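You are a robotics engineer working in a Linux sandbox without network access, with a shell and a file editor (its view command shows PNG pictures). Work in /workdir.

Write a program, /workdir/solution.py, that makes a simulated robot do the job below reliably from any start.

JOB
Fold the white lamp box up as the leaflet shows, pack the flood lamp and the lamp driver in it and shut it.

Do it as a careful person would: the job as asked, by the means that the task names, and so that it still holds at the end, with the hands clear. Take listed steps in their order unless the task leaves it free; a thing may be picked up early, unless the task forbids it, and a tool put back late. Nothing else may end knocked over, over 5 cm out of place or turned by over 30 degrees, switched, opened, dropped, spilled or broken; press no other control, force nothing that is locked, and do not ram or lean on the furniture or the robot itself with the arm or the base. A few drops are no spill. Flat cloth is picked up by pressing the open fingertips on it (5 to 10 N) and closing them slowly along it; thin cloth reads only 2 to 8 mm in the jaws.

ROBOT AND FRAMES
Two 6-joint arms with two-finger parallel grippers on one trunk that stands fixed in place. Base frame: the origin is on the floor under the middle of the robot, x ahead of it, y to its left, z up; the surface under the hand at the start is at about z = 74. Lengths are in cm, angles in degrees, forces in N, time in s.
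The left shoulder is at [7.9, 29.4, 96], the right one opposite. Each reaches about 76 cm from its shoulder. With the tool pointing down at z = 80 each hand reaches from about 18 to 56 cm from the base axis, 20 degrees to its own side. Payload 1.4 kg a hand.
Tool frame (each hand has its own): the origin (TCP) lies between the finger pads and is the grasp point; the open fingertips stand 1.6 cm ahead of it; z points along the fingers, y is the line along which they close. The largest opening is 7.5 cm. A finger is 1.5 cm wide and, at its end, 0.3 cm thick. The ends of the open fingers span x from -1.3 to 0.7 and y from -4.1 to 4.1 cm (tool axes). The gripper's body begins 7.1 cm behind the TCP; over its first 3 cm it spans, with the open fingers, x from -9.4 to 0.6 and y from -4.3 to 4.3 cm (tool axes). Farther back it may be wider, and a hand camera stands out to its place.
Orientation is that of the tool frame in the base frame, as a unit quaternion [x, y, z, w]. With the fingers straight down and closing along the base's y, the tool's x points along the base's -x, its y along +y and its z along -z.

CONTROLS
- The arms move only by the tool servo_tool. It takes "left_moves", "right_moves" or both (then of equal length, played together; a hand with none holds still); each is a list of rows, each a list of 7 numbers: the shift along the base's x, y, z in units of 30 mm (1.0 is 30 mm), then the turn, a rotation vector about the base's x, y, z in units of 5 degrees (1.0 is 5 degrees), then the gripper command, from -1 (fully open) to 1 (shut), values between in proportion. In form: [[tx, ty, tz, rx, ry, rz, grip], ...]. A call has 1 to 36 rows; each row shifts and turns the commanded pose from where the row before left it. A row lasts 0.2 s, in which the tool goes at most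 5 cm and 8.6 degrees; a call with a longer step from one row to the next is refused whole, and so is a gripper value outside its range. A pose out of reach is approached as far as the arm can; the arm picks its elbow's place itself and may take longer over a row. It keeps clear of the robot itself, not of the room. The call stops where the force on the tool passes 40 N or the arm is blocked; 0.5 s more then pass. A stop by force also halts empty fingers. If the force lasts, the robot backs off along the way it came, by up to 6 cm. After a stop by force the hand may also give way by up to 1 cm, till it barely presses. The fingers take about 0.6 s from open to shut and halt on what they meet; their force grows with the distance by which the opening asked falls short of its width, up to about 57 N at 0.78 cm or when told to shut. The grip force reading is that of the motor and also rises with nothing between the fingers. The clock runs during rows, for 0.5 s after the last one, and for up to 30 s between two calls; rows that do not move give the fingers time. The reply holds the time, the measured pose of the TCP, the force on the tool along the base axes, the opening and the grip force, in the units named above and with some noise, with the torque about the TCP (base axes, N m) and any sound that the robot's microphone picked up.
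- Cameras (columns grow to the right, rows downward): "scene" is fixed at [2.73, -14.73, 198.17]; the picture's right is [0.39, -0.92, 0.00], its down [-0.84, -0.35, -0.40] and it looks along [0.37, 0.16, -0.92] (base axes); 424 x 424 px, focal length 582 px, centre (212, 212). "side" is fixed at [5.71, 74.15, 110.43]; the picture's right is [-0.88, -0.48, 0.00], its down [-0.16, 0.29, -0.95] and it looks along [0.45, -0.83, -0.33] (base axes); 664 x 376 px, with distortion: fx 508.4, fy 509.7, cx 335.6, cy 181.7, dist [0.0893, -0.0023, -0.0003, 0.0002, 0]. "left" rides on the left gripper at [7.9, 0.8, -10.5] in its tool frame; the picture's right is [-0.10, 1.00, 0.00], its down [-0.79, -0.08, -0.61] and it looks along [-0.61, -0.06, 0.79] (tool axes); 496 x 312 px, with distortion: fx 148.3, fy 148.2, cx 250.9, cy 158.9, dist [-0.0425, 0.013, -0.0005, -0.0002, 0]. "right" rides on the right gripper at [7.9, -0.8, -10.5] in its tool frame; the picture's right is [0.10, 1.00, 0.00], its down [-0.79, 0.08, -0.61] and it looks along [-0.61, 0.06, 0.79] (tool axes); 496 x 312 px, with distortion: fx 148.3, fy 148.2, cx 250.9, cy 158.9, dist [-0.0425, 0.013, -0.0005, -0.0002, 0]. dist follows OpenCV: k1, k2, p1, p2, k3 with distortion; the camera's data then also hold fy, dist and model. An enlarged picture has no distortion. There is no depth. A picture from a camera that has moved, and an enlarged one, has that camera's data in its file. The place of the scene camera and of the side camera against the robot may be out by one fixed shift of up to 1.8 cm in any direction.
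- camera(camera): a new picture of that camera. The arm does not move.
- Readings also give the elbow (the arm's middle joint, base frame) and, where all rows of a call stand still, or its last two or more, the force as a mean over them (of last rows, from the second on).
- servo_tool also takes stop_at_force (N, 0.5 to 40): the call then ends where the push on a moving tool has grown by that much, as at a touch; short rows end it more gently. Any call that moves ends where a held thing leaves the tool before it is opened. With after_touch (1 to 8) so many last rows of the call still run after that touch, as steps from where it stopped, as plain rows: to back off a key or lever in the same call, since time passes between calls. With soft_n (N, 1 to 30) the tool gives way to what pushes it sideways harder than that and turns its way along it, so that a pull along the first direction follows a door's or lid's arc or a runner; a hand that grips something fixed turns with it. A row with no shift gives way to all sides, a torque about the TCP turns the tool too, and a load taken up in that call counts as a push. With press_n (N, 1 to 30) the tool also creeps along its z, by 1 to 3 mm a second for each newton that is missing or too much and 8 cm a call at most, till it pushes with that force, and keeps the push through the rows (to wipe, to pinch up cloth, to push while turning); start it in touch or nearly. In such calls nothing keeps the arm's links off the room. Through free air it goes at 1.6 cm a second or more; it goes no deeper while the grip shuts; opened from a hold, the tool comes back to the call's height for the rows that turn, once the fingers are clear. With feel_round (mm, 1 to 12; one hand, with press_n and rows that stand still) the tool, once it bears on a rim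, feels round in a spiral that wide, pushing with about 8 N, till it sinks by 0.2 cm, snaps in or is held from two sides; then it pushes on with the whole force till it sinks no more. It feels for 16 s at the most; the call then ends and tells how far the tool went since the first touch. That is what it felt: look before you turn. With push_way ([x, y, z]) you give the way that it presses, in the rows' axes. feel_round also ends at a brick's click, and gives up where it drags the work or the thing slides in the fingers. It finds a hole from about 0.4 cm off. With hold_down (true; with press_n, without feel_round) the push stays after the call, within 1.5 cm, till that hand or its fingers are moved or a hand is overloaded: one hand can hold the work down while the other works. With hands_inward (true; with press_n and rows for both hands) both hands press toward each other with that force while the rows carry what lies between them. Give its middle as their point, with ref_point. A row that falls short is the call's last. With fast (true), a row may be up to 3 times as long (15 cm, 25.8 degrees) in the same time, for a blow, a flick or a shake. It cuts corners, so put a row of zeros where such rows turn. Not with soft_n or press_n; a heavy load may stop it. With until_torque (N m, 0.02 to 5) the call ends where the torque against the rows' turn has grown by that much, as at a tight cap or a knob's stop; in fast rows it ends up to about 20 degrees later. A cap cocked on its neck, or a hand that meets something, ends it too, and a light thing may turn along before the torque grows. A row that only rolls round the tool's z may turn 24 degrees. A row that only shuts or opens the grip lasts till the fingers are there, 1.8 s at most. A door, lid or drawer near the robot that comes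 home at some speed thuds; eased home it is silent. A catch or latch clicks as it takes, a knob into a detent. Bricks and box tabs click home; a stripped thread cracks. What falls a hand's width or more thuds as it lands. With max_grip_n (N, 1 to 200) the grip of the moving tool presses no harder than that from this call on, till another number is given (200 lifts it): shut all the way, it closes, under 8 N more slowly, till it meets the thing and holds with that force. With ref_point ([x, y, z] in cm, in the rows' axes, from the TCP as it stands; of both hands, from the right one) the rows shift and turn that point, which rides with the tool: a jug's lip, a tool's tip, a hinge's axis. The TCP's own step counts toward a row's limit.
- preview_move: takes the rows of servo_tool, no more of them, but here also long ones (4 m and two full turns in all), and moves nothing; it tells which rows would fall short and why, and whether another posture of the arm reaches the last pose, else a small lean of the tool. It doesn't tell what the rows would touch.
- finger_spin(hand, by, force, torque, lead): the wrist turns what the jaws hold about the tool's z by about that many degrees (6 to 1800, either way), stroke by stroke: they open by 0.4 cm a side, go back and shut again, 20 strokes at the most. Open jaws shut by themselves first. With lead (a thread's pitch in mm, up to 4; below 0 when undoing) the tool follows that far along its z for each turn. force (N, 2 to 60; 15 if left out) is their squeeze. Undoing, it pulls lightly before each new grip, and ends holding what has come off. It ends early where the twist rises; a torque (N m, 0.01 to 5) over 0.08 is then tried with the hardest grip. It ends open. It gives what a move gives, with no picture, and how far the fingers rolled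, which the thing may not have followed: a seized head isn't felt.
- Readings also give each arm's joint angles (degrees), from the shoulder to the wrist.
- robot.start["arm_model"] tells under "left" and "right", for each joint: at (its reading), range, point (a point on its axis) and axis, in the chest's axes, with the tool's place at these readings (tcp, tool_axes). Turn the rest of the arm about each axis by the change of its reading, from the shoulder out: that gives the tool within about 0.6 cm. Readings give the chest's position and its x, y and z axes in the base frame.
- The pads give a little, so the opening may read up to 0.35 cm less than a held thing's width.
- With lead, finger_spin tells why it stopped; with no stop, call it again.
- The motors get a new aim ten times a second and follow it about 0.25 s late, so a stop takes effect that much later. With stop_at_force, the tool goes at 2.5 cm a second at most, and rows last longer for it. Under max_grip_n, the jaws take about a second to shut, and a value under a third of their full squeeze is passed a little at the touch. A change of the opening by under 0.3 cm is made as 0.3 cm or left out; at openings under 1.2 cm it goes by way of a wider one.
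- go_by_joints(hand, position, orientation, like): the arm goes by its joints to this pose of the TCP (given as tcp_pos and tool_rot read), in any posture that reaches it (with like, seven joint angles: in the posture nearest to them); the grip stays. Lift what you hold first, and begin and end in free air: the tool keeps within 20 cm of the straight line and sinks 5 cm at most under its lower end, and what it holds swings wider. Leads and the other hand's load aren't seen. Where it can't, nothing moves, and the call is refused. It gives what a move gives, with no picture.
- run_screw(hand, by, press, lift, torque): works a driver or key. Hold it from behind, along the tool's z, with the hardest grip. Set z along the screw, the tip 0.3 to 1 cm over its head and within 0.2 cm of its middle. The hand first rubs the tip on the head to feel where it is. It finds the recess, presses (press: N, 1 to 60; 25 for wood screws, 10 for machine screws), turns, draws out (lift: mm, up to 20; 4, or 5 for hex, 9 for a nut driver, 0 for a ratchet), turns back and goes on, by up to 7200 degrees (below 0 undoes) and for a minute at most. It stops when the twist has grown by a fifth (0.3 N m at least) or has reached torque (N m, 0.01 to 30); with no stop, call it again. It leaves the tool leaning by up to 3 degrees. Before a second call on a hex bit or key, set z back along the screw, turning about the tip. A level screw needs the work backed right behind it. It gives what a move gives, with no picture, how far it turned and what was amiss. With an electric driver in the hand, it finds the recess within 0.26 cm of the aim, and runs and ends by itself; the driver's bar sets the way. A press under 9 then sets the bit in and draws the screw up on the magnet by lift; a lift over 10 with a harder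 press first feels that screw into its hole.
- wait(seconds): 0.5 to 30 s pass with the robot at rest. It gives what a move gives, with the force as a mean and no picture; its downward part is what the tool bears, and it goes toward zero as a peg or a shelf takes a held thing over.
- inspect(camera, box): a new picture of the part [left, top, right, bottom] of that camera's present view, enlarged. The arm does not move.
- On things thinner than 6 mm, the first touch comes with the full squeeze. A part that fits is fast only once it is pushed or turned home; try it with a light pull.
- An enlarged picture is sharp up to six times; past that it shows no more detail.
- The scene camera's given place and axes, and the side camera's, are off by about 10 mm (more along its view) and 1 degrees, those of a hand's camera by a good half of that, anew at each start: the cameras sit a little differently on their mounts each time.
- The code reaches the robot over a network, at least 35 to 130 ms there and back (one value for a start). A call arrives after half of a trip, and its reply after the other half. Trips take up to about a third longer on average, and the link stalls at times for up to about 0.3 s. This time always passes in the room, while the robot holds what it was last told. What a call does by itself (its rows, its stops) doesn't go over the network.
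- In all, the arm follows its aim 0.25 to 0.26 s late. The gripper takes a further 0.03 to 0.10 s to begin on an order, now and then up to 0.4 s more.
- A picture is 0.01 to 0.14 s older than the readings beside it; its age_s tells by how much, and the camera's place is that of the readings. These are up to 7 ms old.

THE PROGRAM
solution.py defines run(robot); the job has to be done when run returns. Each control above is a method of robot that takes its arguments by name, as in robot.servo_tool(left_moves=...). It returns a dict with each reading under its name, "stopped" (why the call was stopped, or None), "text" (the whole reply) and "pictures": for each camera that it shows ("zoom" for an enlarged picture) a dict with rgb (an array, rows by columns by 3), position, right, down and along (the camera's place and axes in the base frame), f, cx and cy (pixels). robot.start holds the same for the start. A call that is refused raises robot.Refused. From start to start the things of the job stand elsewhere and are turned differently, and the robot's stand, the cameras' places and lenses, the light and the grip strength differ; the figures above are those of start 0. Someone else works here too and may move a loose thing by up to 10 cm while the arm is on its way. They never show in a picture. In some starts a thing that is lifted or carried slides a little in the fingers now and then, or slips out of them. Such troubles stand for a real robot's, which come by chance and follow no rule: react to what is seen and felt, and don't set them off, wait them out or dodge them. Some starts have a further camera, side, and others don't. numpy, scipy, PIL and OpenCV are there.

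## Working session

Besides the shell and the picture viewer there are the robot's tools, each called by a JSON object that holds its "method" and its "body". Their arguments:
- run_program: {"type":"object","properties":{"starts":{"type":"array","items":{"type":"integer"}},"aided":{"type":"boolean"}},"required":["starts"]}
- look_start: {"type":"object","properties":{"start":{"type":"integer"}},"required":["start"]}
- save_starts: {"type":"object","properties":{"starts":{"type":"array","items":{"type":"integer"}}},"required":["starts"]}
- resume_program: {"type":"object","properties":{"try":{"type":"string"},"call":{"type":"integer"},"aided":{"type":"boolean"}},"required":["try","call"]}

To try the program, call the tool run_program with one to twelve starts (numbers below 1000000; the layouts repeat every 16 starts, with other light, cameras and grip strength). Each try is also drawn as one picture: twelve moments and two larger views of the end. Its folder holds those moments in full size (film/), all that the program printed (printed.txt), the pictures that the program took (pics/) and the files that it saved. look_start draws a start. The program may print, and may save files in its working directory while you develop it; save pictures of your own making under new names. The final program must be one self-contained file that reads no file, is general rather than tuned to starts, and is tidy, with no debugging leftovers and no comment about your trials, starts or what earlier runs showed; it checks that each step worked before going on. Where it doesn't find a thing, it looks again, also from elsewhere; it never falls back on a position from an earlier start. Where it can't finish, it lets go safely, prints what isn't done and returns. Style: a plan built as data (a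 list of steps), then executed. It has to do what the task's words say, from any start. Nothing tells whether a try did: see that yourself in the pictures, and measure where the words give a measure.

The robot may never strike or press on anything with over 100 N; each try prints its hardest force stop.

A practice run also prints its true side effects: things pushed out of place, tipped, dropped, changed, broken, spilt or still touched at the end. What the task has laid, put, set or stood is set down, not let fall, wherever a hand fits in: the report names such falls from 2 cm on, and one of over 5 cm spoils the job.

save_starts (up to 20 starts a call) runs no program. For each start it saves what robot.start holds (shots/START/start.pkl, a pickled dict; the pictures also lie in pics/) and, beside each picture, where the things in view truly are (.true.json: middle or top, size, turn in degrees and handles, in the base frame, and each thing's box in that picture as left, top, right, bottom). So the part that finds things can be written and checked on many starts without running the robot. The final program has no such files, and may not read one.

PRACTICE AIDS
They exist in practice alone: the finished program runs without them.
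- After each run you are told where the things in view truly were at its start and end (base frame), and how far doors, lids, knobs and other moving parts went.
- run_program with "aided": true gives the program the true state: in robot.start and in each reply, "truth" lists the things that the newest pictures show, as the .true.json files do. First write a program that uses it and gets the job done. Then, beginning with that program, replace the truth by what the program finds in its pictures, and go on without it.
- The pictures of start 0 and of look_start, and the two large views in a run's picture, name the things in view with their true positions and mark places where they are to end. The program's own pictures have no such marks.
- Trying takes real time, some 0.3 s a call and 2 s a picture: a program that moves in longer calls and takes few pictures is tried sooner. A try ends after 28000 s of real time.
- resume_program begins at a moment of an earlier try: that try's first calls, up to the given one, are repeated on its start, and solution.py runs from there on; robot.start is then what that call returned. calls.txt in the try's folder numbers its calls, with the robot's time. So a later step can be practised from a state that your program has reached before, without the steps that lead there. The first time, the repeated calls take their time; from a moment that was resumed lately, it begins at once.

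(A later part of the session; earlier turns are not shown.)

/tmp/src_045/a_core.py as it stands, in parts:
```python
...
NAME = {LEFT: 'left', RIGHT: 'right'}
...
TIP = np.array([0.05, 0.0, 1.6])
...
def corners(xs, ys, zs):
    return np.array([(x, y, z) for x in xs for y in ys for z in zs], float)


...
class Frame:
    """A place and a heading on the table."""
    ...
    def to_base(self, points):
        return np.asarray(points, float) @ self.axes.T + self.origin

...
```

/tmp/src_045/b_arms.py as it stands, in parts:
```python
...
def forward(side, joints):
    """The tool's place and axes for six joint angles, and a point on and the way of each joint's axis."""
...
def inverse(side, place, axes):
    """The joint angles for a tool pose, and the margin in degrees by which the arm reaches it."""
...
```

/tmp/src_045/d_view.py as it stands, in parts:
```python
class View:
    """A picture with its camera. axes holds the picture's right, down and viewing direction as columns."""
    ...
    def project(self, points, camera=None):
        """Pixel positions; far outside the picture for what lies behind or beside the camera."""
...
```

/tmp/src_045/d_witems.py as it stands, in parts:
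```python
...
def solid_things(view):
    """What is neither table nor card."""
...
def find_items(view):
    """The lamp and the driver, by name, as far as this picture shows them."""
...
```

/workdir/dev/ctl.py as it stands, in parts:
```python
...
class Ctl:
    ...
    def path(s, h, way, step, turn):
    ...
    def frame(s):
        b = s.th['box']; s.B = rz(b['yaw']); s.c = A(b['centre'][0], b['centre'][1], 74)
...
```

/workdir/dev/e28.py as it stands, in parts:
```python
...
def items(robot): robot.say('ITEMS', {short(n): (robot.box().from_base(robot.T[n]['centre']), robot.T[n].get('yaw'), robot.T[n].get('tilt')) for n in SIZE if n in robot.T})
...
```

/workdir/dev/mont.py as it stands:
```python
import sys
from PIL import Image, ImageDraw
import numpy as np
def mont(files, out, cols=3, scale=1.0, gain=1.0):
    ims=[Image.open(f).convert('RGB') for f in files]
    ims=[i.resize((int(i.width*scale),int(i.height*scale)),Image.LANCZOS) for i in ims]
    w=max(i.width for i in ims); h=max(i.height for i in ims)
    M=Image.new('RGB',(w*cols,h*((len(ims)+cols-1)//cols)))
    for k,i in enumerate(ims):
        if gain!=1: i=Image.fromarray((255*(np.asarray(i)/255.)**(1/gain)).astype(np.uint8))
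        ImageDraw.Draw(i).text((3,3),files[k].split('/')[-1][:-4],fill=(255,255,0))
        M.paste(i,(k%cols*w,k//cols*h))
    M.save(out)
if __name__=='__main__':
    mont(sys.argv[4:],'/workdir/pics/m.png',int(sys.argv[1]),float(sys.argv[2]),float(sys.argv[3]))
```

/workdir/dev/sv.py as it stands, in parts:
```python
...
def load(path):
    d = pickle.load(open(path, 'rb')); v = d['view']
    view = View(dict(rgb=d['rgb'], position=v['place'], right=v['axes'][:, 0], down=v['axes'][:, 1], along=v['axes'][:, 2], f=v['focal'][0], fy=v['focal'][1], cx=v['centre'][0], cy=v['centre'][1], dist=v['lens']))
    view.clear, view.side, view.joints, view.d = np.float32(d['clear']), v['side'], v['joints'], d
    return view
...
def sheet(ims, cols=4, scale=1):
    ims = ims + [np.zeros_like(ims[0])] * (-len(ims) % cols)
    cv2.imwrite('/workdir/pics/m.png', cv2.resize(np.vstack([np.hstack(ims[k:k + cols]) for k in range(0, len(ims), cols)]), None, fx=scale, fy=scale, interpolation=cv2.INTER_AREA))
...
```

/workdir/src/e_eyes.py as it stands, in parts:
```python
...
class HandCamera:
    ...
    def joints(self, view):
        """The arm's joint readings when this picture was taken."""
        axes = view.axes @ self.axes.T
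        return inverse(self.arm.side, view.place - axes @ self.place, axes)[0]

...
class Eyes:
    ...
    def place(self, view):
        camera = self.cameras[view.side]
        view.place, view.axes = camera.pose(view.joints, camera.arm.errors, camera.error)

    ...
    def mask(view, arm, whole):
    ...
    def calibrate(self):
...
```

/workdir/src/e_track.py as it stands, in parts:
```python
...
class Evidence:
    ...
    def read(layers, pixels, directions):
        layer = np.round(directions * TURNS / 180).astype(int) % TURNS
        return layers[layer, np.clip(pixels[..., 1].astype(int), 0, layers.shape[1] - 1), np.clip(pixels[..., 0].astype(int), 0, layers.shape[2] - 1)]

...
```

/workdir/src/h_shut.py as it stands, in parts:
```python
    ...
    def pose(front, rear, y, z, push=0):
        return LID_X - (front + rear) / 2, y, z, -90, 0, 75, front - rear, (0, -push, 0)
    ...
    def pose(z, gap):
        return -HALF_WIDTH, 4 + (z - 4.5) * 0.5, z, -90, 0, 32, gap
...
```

```bash
cd /workdir && ls runs/047_start5/film | head -20; ls runs/047_start11/pics | tail -12; python dev/mont.py 3 1 1 runs/047_start5/film/$(ls runs/047_start5/film | sed -n 4p) runs/047_start5/pics/$(ls runs/047_start5/pics | grep png | grep '^017') runs/047_start5/pics/$(ls runs/047_start5/pics | grep png | grep '^018') runs/047_start11/pics/247_*.png runs/047_start11/pics/248_*.png runs/047_start11/pics/000_scene.png
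```

```text
00_0s.png
01_6s.png
02_6s.png
03_11s.png
04_17s.png
05_25s.png
06_25s.png
07_33s.png
08_41s.png
09_48s.png
10_48s.png
11_53s.png
312_left.json
312_left.png
313_right.json
313_right.png
315_left.json
315_left.png
316_right.json
316_right.png
318_left.json
318_left.png
319_zoom.json
319_zoom.pngTraceback (most recent call last):
  File "/workdir/dev/mont.py", line 15, in <module>
    mont(sys.argv[4:],'/workdir/pics/m.png',int(sys.argv[1]),float(sys.argv[2]),float(sys.argv[3]))
    ~~~~^^^^^^^^^^^^^^^^^^^^^^^^^^^^^^^^^^^^^^^^^^^^^^^^^^^^^^^^^^^^^^^^^^^^^^^^^^^^^^^^^^^^^^^^^^^
  File "/workdir/dev/mont.py", line 5, in mont
    ims=[Image.open(f).convert('RGB') for f in files]
         ~~~~~~~~~~^^^
    fp = builtins.open(filename, "rb")
IsADirectoryError: [Errno 21] Is a directory: 'runs/047_start5/pics/'
```

View /workdir/pics/m.png

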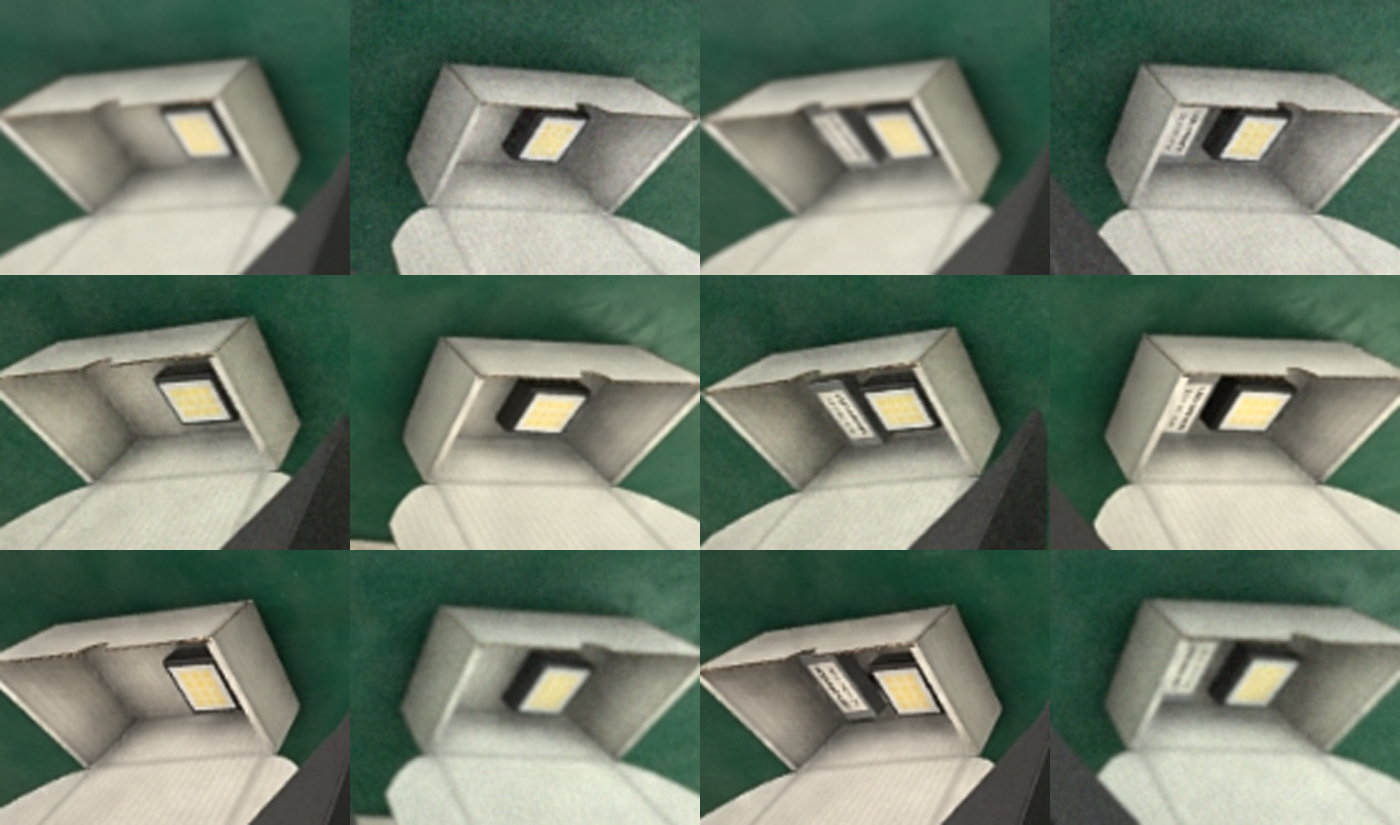

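```bash
cd /workdir && ls runs/047_start5/pics | grep png | tr '\n' ' '; Z=$(ls runs/047_start5/pics/*zoom.png | head -1); N=$(basename $Z | cut -c1-3); P=$(printf "%03d" $((10#$N-1))); python dev/mont.py 3 1 1 runs/047_start5/pics/000_scene.png runs/047_start5/pics/${P}_right.png $Z  runs/047_start5/film/11_53s.png runs/047_start11/pics/318_left.png runs/047_start11/pics/319_zoom.png
```

```text
000_left.png 000_right.png 000_scene.png 000_side.png 002_left.png 003_right.png 005_left.png 006_right.png 009_left.png 010_right.png 012_left.png 013_right.png 016_left.png 017_right.png 019_right.png 020_zoom.png 024_left.png 025_right.png 027_right.png 028_zoom.png 032_left.png 033_right.png 035_right.png 036_zoom.png 040_left.png 041_right.png 043_right.png 044_zoom.png 048_left.png 049_right.png 051_right.png 052_zoom.png 056_left.png 057_right.png 059_right.png 060_zoom.png 
```

View /workdir/pics/m.png

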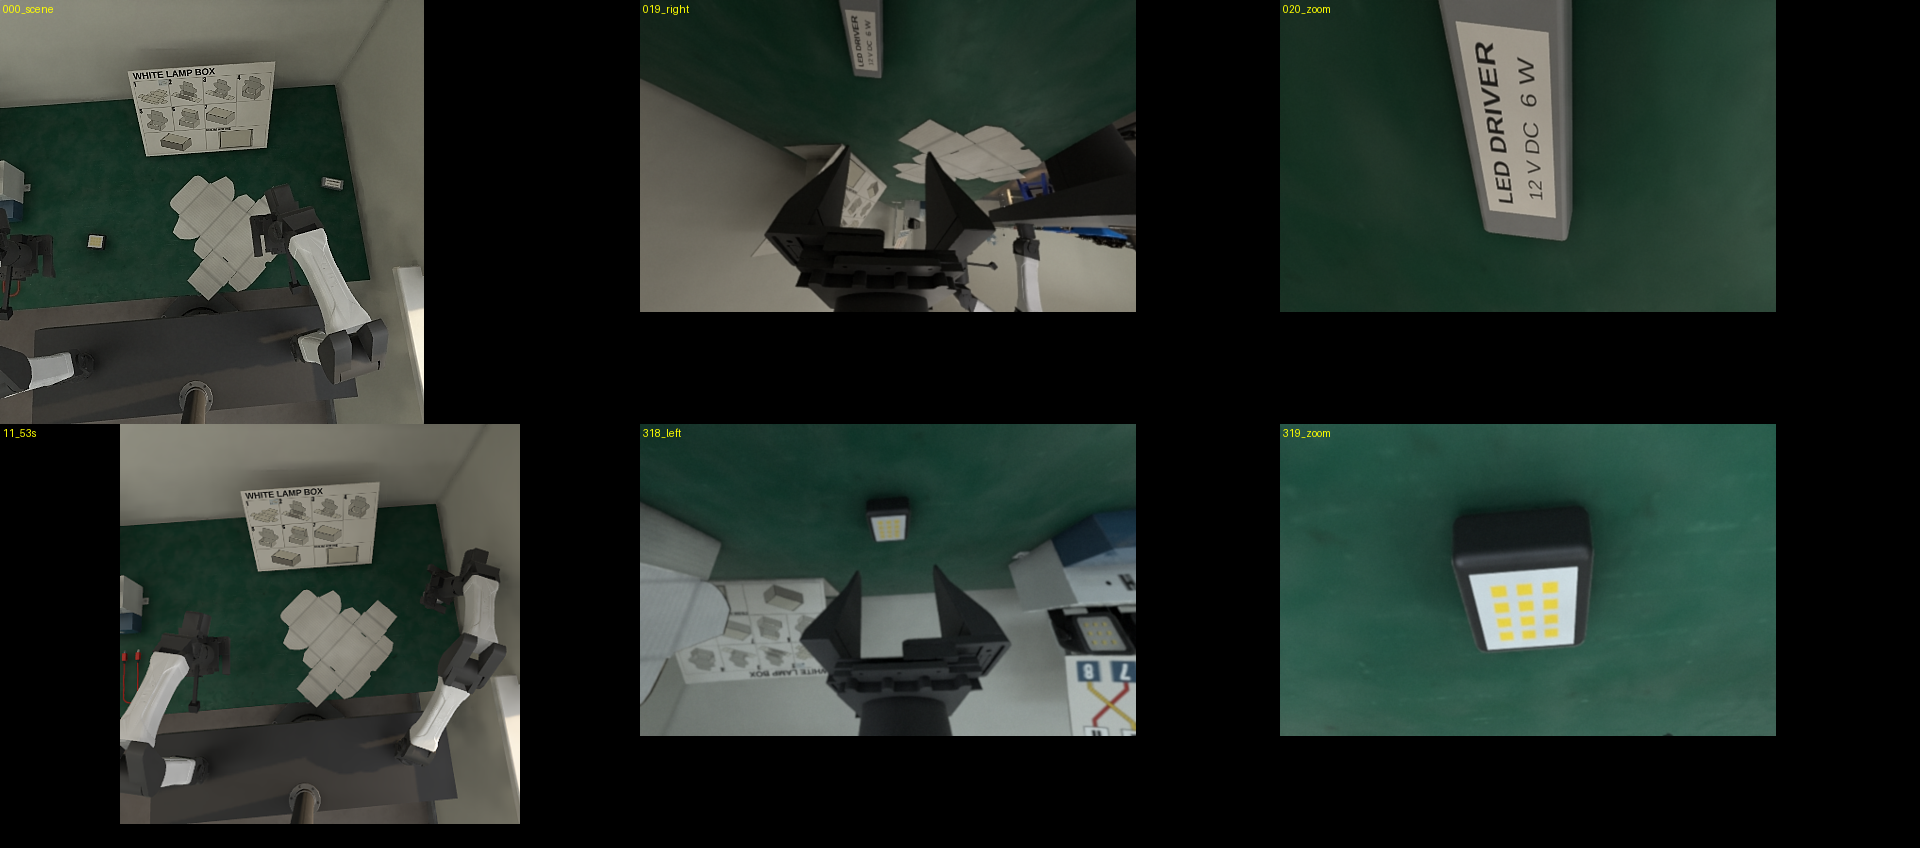

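```bash
cd /workdir && export OMP_NUM_THREADS=1 && cat > dev/cp.py <<'E'
exec(open('/workdir/dev/sv.py').read().split("if __name__")[0])
from PIL import Image
def cp(run, which=-1):
    class U(pickle.Unpickler):
        def persistent_load(s, k): return None if k in ('robot', 'none') else globals()[k]
    files = sorted(glob.glob(f'/workdir/runs/{run}/cp_*.pkl'), key=lambda p: int(p.split('cp_')[1][:-4]))
    return U(open(files[which], 'rb')).load()[0]
def pic(job, path, side, gap=7.5):
    d = json.load(open(path[:-4] + '.json')); d['rgb'] = np.asarray(Image.open(path).convert('RGB')); view = View(d); cam = job.eyes.cameras[side]
    view.side, view.joints = side, cam.joints(view); job.eyes.place(view); job.arms[side].gap = gap; job.eyes.mask(view, job.arms[side], False); return view
E
python - <<'E'
exec(open('/workdir/dev/cp.py').read())
np.set_printoptions(precision=2)
job=cp('047_start11')
_f=fit_item
def fit_item(*a):
    r=_f(*a); print('  fit',a[1],r.frame.origin,round(r.frame.yaw),round(r.misfit,2),'scale',round(a[5],1)); return r
for p in ('318_left','319_zoom'):
    v=pic(job,f'/workdir/runs/047_start11/pics/{p}.png',1); print(p,v.place); print(find_items(v).keys())
for n in (0,3,6,8,9,10,11,13,15):
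    job=cp(f'047_start{n}'); now={s:np.r_[job.arms[s].errors,job.eyes.cameras[s].error] for s in NAME}
    T=[(s,round((lambda p,a:(p+a@TIP)[2]-74)(*forward(s,j+job.arms[s].errors)[:2]),2)) for s,j in job.eyes.touches]
    job.eyes.touches=[]; job.eyes.calibrate(); job.eyes.calibrate()
    for s in NAME:
        old=np.r_[job.arms[s].errors,job.eyes.cameras[s].error]
        P=Frame(40.3).pose(s,5,11,3,25,7,47); j=inverse(s,P.tip-P.axes@TIP,P.axes)[0]-old[:6]; p,a=forward(s,j+now[s][:6])[:2]
        print(n,NAME[s],now[s],'change',now[s]-old,'tip',p+a@TIP-P.tip,len([t for t in T if t[0]==s]))
E
```

```text
318_left [26.66 36.39 88.25]
  fit flood lamp [42.83 36.26 74.  ] -1 0.33 scale 7.7
  fit lamp driver [43.33 36.24 74.  ] -2 0.51 scale 7.7
dict_keys([])
319_zoom [26.88 36.44 88.2 ]
  fit flood lamp [42.41 36.22 74.  ] -1 0.3 scale 24.1
  fit lamp driver [42.61 36.22 74.  ] 88 0.52 scale 24.1
dict_keys([])
0 left [-0.22  0.18  0.13  0.08  0.1   0.12  0.1   0.17  0.11 -0.32 -0.12 -0.03] change [ 0.05 -0.23  0.04  0.14  0.02  0.04  0.01  0.02  0.08  0.01  0.03 -0.  ] tip [-0.01 -0.04  0.15] 3
0 right [ 0.14 -0.09  0.86 -0.66  0.38  0.23 -0.7  -0.24  0.28  0.23  0.03  0.06] change [-0.01 -0.27  0.06  0.2  -0.01 -0.    0.02 -0.02  0.11  0.01  0.    0.01] tip [-0.   -0.    0.19] 3
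3 left [ 0.41  0.23 -0.14 -3.71  0.09 -0.84 -0.64 -0.49  0.45 -0.08 -0.06  0.1 ] change [ 0.13 -0.02  0.22 -0.2   0.05  0.07 -0.01 -0.02 -0.07  0.02 -0.    0.  ] tip [-0.09 -0.08 -0.07] 3
3 right [-0.69  0.27 -0.23 -1.28 -0.01  4.71  0.27  0.55  0.16  0.09 -0.04 -0.03] change [-0.02 -0.45  0.2   0.22 -0.01  0.04 -0.   -0.03  0.14  0.02  0.02  0.01] tip [-0.02 -0.01  0.27] 4
6 left [ 0.92  0.25  0.16  1.15  1.2  -3.14 -0.26  0.01  0.62  0.04 -0.26  0.05] change [-0.05 -0.44  0.15  0.26 -0.01  0.03  0.01  0.04  0.18 -0.02  0.01 -0.01] tip [-0.    0.03  0.28] 3
6 right [ 0.89 -0.09  0.73  0.71  2.47  1.11 -0.63  0.32  0.3   0.45  0.08 -0.04] change [ 0.11  0.07  0.06 -0.13  0.02  0.03 -0.    0.02 -0.06 -0.01 -0.01 -0.  ] tip [-0.05  0.07 -0.08] 3
8 left [ 0.83  0.33 -0.15 -1.84  2.57  0.44  0.65 -0.26  0.27  0.65  0.14  0.04] change [ 0.18  0.34 -0.43  0.02  0.52  0.11  0.01  0.06 -0.06  0.38  0.21 -0.03] tip [ 0.07 -0.05 -0.24] 7
8 right [-0.61  0.42 -0.21 -0.93 -0.1   0.82  0.54 -0.21 -1.05  0.18 -0.21  0.05] change [-0.12  0.48 -0.02 -0.6  -0.1  -0.04  0.03  0.01 -0.25  0.1   0.1  -0.  ] tip [ 0.07 -0.06 -0.35] 8
9 left [ 0.92 -0.03  0.4  -0.82  1.21 -0.69 -0.23  0.15  0.05  0.11 -0.52 -0.03] change [ 0.06  0.03  0.03 -0.04  0.03  0.01  0.   -0.01 -0.02  0.02 -0.01 -0.  ] tip [-0.03 -0.04 -0.04] 3
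9 right [-0.32  0.29  0.24  1.76  1.23  3.48  0.64 -0.11 -0.42  0.69  0.06  0.07] change [-0.04 -0.19  0.2  -0.04 -0.01  0.01 -0.02 -0.    0.01  0.01  0.02  0.  ] tip [-0.02 -0.03  0.07] 4
10 left [ 0.87  0.64 -0.13  0.89  1.71  1.17  0.31 -0.22 -0.22 -0.38  0.53 -0.01] change [-0.06 -0.85  0.47  0.14  0.21  0.09 -0.03  0.03  0.18  0.06  0.24 -0.05] tip [-0.01  0.08  0.4 ] 7
10 right [-0.45 -0.28  0.78  1.51 -0.19 -4.04  0.17  0.22 -0.16  0.29  0.05 -0.1 ] change [ 0.28 -0.1  -0.02 -0.04  0.08  0.13  0.01 -0.01  0.03 -0.02  0.13  0.01] tip [-0.03  0.19  0.06] 8
11 left [-1.56  0.05  0.48  3.   -2.52  1.97  0.47 -0.16 -0.32  0.2  -0.26  0.01] change [-0.05 -0.03  0.12 -0.11  0.    0.01 -0.01 -0.   -0.03  0.    0.01  0.01] tip [-0.01  0.04 -0.02] 3
11 right [ 1.09 -0.6   1.65 -1.21  1.06  1.23  0.65  0.23 -0.4   0.06  0.11 -0.03] change [ 0.04  0.17 -0.02 -0.15  0.01 -0.   -0.01  0.02 -0.08 -0.02 -0.   -0.01] tip [-0.02  0.02 -0.13] 4
13 left [ 0.52  0.14  0.41  2.61  1.93 -4.7  -0.05 -0.11  0.31 -0.46 -0.28  0.09] change [-0.05 -0.54  0.15  0.3  -0.06  0.02  0.02  0.04  0.22 -0.07  0.04 -0.01] tip [0.01 0.02 0.36] 4
13 right [ 0.38  0.36  0.12  2.13  0.14 -2.84 -0.49 -0.17  0.18  0.13  0.12 -0.  ] change [ 0.09 -0.13  0.03  0.1  -0.01  0.03  0.01 -0.01  0.05  0.01 -0.    0.  ] tip [-0.03  0.07  0.09] 3
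15 left [-0.24 -0.14  0.7  -1.73 -0.05  0.1  -0.23  0.16  0.82  0.19  0.23 -0.04] change [-0.14 -0.71  0.13  0.53 -0.02  0.02  0.    0.08  0.31 -0.03  0.03 -0.02] tip [0.04 0.09 0.5 ] 4
15 right [ 0.72  0.32 -0.34 -2.05  0.36  0.72 -0.83  0.19  0.28  0.18  0.08 -0.02] change [ 0.2   0.25 -0.13 -0.11  0.    0.02  0.03  0.03 -0.07  0.   -0.01 -0.01] tip [-0.04  0.14 -0.14] 3
```

```bash
cd /workdir && export OMP_NUM_THREADS=1 && python - <<'E'
exec(open('/workdir/dev/cp.py').read())
np.set_printoptions(precision=2)
job=cp('047_start11'); ims=[]
def show(v): return (255*(v.rgb[...,::-1]/np.percentile(v.rgb,99.5)).clip(0,1)**.6).astype(np.uint8).copy()
v=pic(job,'/workdir/runs/047_start11/pics/319_zoom.png',1); im=show(v); im[cv2.morphologyEx(solid_things(v).astype(np.uint8),cv2.MORPH_GRADIENT,np.ones((2,2)))>0]=(0,0,255)
for p in v.project(Frame(42.41,36.22,-1).to_base(corners((-2.8,2.8),(-2.5,2.5),(0,2.4)))): cv2.circle(im,tuple(map(int,p)),2,(0,255,255),-1)
ims.append(im); ims.append(cv2.cvtColor(np.uint8((v.green*600).clip(0,255)),cv2.COLOR_GRAY2BGR))
d=pickle.load(open(sorted(glob.glob('/workdir/runs/047_start11/v_*'))[-1],'rb')); print(d['truth']['flood lamp'])
job=cp('047_start3')
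for f in sorted(glob.glob('/workdir/runs/047_start3/v_11[0-6]*'))+sorted(glob.glob('/workdir/runs/047_start3/v_100*')):
    v=load(f); im=show(v)
    for s,(j,e,gap) in v.d['arms'].items():
        p,a=forward(s,j+e)[:2]
        for k in (1,-1):
            q=v.project(p+np.array([(x,k*(gap/2+t),z) for z,x,t in [(1.6,.6,0),(1.6,-.5,0),(-1,-3.1,0),(-4.3,-9,0)]+[(-4.3,.6,0),(1.6,.6,0)]])@a.T); cv2.polylines(im,[np.int32(q*16)],False,(0,255,255),1,cv2.LINE_AA,4)
    ims.append(im)
sheet(ims,4)
E
```

```text
{'name': 'flood lamp', 'centre': [42.9, 35.7, 75.2], 'size': [5.6, 5.0, 2.4], 'yaw': 179.0, 'tilt': 0, 'foot_top_z': [74.0, 76.4]}
```

View /workdir/pics/m.png

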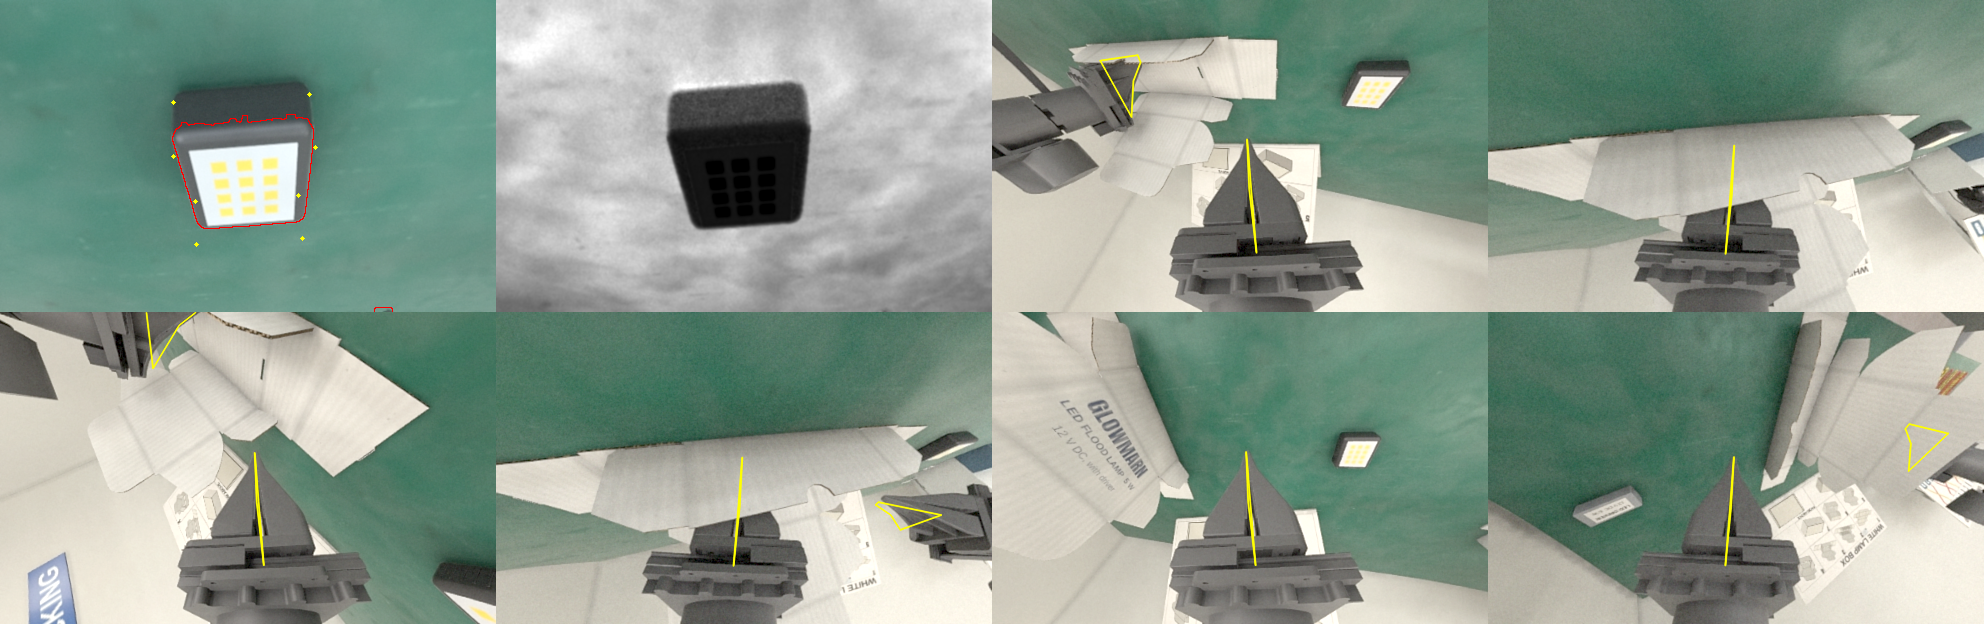

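```bash
cd /workdir; wc -l src/*.py; cat src/a_core.py src/b_arms.py
```

```text
   94 src/a_core.py
  173 src/b_arms.py
   85 src/c_model.py
  117 src/d_view.py
   55 src/d_witems.py
  126 src/e_eyes.py
  211 src/e_track.py
  150 src/f_job.py
   89 src/f_kblank.py
  143 src/f_litems.py
  284 src/g_fold.py
  105 src/h_shut.py
   77 src/z_run.py
   22 src/zz_run.py
 1731 total
"""Fold a roll-end mailer box, pack the flood lamp and the lamp driver in it and shut it.

Lengths are in cm and angles in degrees. The box frame has its origin under the middle of the box's
floor, x toward the lid, y toward the left side wall and z up. Hand poses are written for the left
hand and are mirrored for the right one.
"""
import re
from contextlib import suppress
from functools import partial
from itertools import permutations
from typing import Callable, NamedTuple

import cv2
import numpy as np
from scipy.optimize import least_squares
from scipy.spatial.transform import Rotation

TABLE = 74.0
LEFT, RIGHT = 1, -1
NAME = {LEFT: 'left', RIGHT: 'right'}
DOWN = np.diag([-1.0, 1.0, -1.0])
TIP = np.array([0.05, 0.0, 1.6])
WIDEST = 7.5


class Trouble(Exception):
    """A step cannot be done."""


def vec(*values):
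    return np.array(values, float)


def turn(x=0.0, y=0.0, z=0.0):
    """The rotation matrix of a rotation vector in degrees."""
    return Rotation.from_rotvec([x, y, z], degrees=True).as_matrix()


def turn_of(matrix):
    return Rotation.from_matrix(matrix).as_rotvec(degrees=True)


def cos(angle):
    return np.cos(np.radians(angle))


def sin(angle):
    return np.sin(np.radians(angle))


def wrap(angle, period=360.0):
    return (angle + period / 2) % period - period / 2


def corners(xs, ys, zs):
    return np.array([(x, y, z) for x in xs for y in ys for z in zs], float)


class Pose(NamedTuple):
    """Where the fingertips are, how the hand is turned and opened, and the force with which it pushes."""
    tip: np.ndarray
    axes: np.ndarray
    gap: float = 0.0
    push: np.ndarray = np.zeros(3)

    def toward(self, other, share):
        axes = turn(*turn_of(other.axes @ self.axes.T) * share) @ self.axes
        return Pose(self.tip + (other.tip - self.tip) * share, axes, self.gap + (other.gap - self.gap) * share,
                    self.push + (other.push - self.push) * share)


class Frame:
    """A place and a heading on the table."""

    def __init__(self, x=0.0, y=0.0, yaw=0.0):
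        self.x, self.y, self.yaw = float(x), float(y), float(yaw)
        self.origin, self.axes = vec(x, y, TABLE), turn(z=yaw)

    def to_base(self, points):
        return np.asarray(points, float) @ self.axes.T + self.origin

    def from_base(self, points):
        return (np.asarray(points, float) - self.origin) @ self.axes

    def moved(self, x, y, yaw=0.0):
        """The frame that lies at this place and heading within this one."""
        return Frame(*self.to_base([x, y, 0])[:2], self.yaw + yaw)

    def pose(self, side, x, y, z, yaw=0.0, ahead=0.0, out=0.0, gap=0.0, push=(0, 0, 0)):
        """Fingertips at (x, y, z); the hand is turned by yaw and then leans ahead (+x) and out (+y)."""
        axes = self.axes @ turn(-side * out, ahead) @ turn(z=side * yaw) @ DOWN
        return Pose(self.to_base([x, side * y, z]), axes, gap, self.axes @ (vec(1, side, 1) * push))


FLANGE = np.array([4.36, 0.0, 16.64])
CAMERA_END = np.array([8.8, 0.0, -12.7])
UPPER_ARM, FOREARM, WRIST_LINK, FOREARM_BEND = 26.4, 25.22, 7.4, 13.76
JOINT_RANGE = np.array([[-148, 173], [-88, 118], [2, 175], [-88, 88], [2, 178], [-118, 118]])
STIFFNESS = np.array([80.0, 80.0, 80.0, 10.0, 10.0, 10.0])
FRICTION, LOAD_FRICTION = np.array([0.28, 0.12, 0.2, 0.8, 0.72, 0.72]), 0.18
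SAG = np.array([0.0, 0.03, 0.05, 0.0, 0.0, 0.0])
SOFTNESS = np.array([0.2, 0.2, 0.13])


def forward(side, joints):
    """The tool's place and axes for six joint angles, and a point on and the way of each joint's axis."""
    swing = turn(z=-side * joints[0])
    base = vec(6, 30 * side, 96)
    shoulder = base + swing @ vec(2, 0, 0)
    elbow = shoulder + swing @ turn(y=joints[1])[:, 2] * UPPER_ARM
    cuff = elbow + swing @ turn(y=joints[1] + joints[2] - FOREARM_BEND)[:, 2] * FOREARM
    link = swing @ turn(y=sum(joints[1:4]))
    wrist = cuff + link[:, 2] * WRIST_LINK
    axes = link @ turn(x=side * (90 - joints[4])) @ turn(z=-side * joints[5])
    ways = [vec(0, 0, -side), swing[:, 1], swing[:, 1], swing[:, 1], -side * link[:, 0], -side * axes[:, 2]]
    return wrist + axes @ FLANGE, axes, np.array([base, shoulder, elbow, cuff, wrist, wrist]), np.array(ways)


def inverse(side, place, axes):
    """The joint angles for a tool pose, and the margin in degrees by which the arm reaches it."""
    wrist = place - axes @ FLANGE - vec(6, 30 * side, 96)
    bearing = np.degrees(np.arctan2(wrist[1], wrist[0]))
    pitch, roll, spin = Rotation.from_matrix(turn(z=-bearing) @ axes).as_euler('YXZ', degrees=True)
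    pitch %= 360
    far, high = np.hypot(*wrist[:2]) - 2 - WRIST_LINK * sin(pitch), wrist[2] - WRIST_LINK * cos(pitch)
    span = np.hypot(far, high)
    bend = np.degrees(np.arccos(np.clip((span ** 2 - UPPER_ARM ** 2 - FOREARM ** 2) / (2 * UPPER_ARM * FOREARM), -1, 1)))
    shoulder = np.degrees(np.arctan2(far, high) - np.arctan2(FOREARM * sin(bend), UPPER_ARM + FOREARM * cos(bend)))
    elbow = bend + FOREARM_BEND
    joints = vec(-side * bearing, shoulder, elbow, pitch - shoulder - elbow, 90 - side * roll, -side * spin)
    margin = min(np.min(joints - JOINT_RANGE[:, 0]), np.min(JOINT_RANGE[:, 1] - joints), 4 * (UPPER_ARM + FOREARM - span))
    return joints, margin


class Arm:
    """One soft arm. It turns a wanted pose into a command that allows for joint errors, friction and load."""

    def __init__(self, side, reading):
        self.side, self.name = side, NAME[side]
        self.errors = np.zeros(6)
        self.note(reading)
        self.aim = self.pose()
        self.rest()

    def note(self, reading):
        self.place = vec(*reading[self.name + '_tcp_pos'])
        self.axes = Rotation.from_quat(reading[self.name + '_tool_rot']).as_matrix()
        self.joints = inverse(self.side, self.place, self.axes)[0]
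        self.gap, self.force = reading[self.name + '_finger_gap'], vec(*reading[self.name + '_wrist_force'])

    def pose(self):
        place, axes = forward(self.side, self.joints + self.errors)[:2]
        return Pose(place + axes @ TIP, axes, self.gap)

    def rest(self):
        """After a stop the robot's command is the measured pose."""
        self.aim = self.pose()._replace(gap=self.aim.gap)
        self.command, self.wanted, self.lead, self.unsure = (self.place, self.axes), self.joints, np.zeros(6), False

    def fall_short(self):
        """After a row that was out of reach the command has fallen short as far as the hand has."""
        self.wanted = self.joints + self.wanted - self.joints_for(self.aim)[0]
        self.aim = self.pose()._replace(gap=self.aim.gap, push=self.aim.push)
        self.command, self.unsure = forward(self.side, self.wanted + self.lead)[:2], True

    def correct(self, errors):
        """Takes over new joint errors, without moving."""
        place, axes = forward(self.side, self.joints_for(self.aim)[0] + errors)[:2]
        self.errors, self.aim = errors, self.aim._replace(tip=place + axes @ TIP, axes=axes)

    def joints_for(self, pose):
        joints, margin = inverse(self.side, pose.tip - pose.axes @ TIP, pose.axes)
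        return joints - self.errors, margin

    def allows(self, pose):
        """Whether the arm reaches this pose with its wrist and its camera clear of the trunk and of its own upper arm."""
        joints, margin = self.joints_for(pose)
        place, axes, points, _ = forward(self.side, joints + self.give(joints, pose.push))
        camera, upper_arm = place + axes @ CAMERA_END, np.linspace(points[0], points[2], 8)
        return margin > 4 and points[4, 0] > 22.5 and (camera[0] > 18.5 or camera[2] > 89.5) \
            and np.linalg.norm(upper_arm - camera, axis=1).min() > 8

    def give(self, joints, push):
        """How far the joints give way when the fingertips push with this force."""
        place, axes, points, ways = forward(self.side, joints)
        return np.degrees(np.cross(ways, place + axes @ TIP - points) @ push / 100 / STIFFNESS)

    def weight(self, joints):
        """How far the joints would give way to the arm's own weight."""
        place, axes, points, ways = forward(self.side, joints)
        masses = ((points[1:3].mean(axis=0), 1.3, 2), (points[2:4].mean(axis=0), 0.9, 3), (points[4], 0.7, 4), (place + axes @ vec(-3, 0, -9), 0.9, 6))
        torques = sum(np.cross(ways, middle - points)[:, 2] * -9.81 * mass * (np.arange(6) < joints_before) for middle, mass, joints_before in masses)
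        return np.degrees(torques / 100 / STIFFNESS)

    def row(self, pose):
        joints = self.joints_for(pose)[0]
        give, weight = self.give(joints, pose.push), self.weight(joints)
        wanted, friction = joints + give - SAG * weight, FRICTION + LOAD_FRICTION * np.abs(weight - give)
        self.lead = np.clip(self.lead + 5 * (wanted - self.wanted), -friction, friction)
        place, axes = forward(self.side, wanted + self.lead)[:2]
        shift, rotation = place - self.command[0], turn_of(axes @ self.command[1].T)
        self.aim, self.wanted, self.command = pose, wanted, (place, axes)
        return [float(v) for v in (*shift / 3, *rotation / 5, np.clip(1 - 2 * pose.gap / WIDEST, -1, 1))]


class Arms(dict):
    """Both arms, by side."""

    def __init__(self, robot):
        super().__init__({side: Arm(side, robot.start) for side in NAME})
        self.robot, self.reading, self.clicks = robot, robot.start, 0

    def call(self, control, **arguments):
        try:
            self.reading = getattr(self.robot, control)(**arguments)
        except self.robot.Refused as refusal:
            raise Trouble(f'the robot refused a move ({refusal})') from refusal
        for arm in self.values():
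            arm.note(self.reading)
        self.clicks += self.reading['text'].count('click')
        return self.reading['text']

    def make_sure(self, arm):
        """In free air, a hand whose command is no longer known exactly is given it anew."""
        if arm.unsure and arm.aim.tip[2] > TABLE + 7.5 and not arm.aim.push.any() and arm.allows(arm.aim):
            place, axes = forward(arm.side, arm.wanted)[:2]
            with suppress(Trouble):
                self.call('go_by_joints', hand=arm.name, position=place.tolist(), like=np.insert(arm.wanted, 2, 0).tolist(),
                          orientation=Rotation.from_matrix(axes).as_quat().tolist())
                arm.command, arm.lead, arm.unsure = (place, axes), np.zeros(6), False

    def move(self, ways, step=3.5, swing=7.0, carrying=False, **options):
        """ways: for each side a list of poses. The hands pass their n-th poses together.

        Card that slides out from between the fingers ends the move only if something is being carried.
        """
        for side in ways:
            self.make_sure(self[side])
        paths = {side: [self[side].aim] for side in ways}
        for k in range(max(map(len, ways.values()))):
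            legs = {side: (paths[side][-1], way[min(k, len(way) - 1)]) for side, way in ways.items()}
            count = int(np.ceil(max(max(np.linalg.norm(b.tip - a.tip + (b.push - a.push) * SOFTNESS) / step,
                                        np.linalg.norm(turn_of(b.axes @ a.axes.T)) / swing, 0.1) for a, b in legs.values())))
            for side, (a, b) in legs.items():
                paths[side] += [a.toward(b, n / count) for n in range(1, count + 1)]
        first = 1
        while first < len(next(iter(paths.values()))):
            rows = {NAME[side] + '_moves': [self[side].row(pose) for pose in path[first:first + 36]] for side, path in paths.items()}
            every = np.array(sum(rows.values(), []))
            long_rows = np.linalg.norm(every[:, :3], axis=1).max() > 1.65 or np.linalg.norm(every[:, 3:6], axis=1).max() > 1.7
            text = self.call('servo_tool', **rows, **options, **({'fast': True} if long_rows else {}))
            if not self.reading['stopped']:
                for side in ways:
                    if f'{NAME[side]} hand out of reach' in text:
                        self[side].fall_short()
                first += 36
                continue
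            holds = {side: [arm.aim] for side, arm in self.items() if side not in ways and arm.aim.push.any()}
            for arm in self.values():
                arm.rest()
            if holds:
                self.move(holds, step=1.0)
            slipped = re.search(r'row (\d+).*left the tool', text)
            if carrying or not slipped:
                return False
            first += int(slipped[1])
        return True
```

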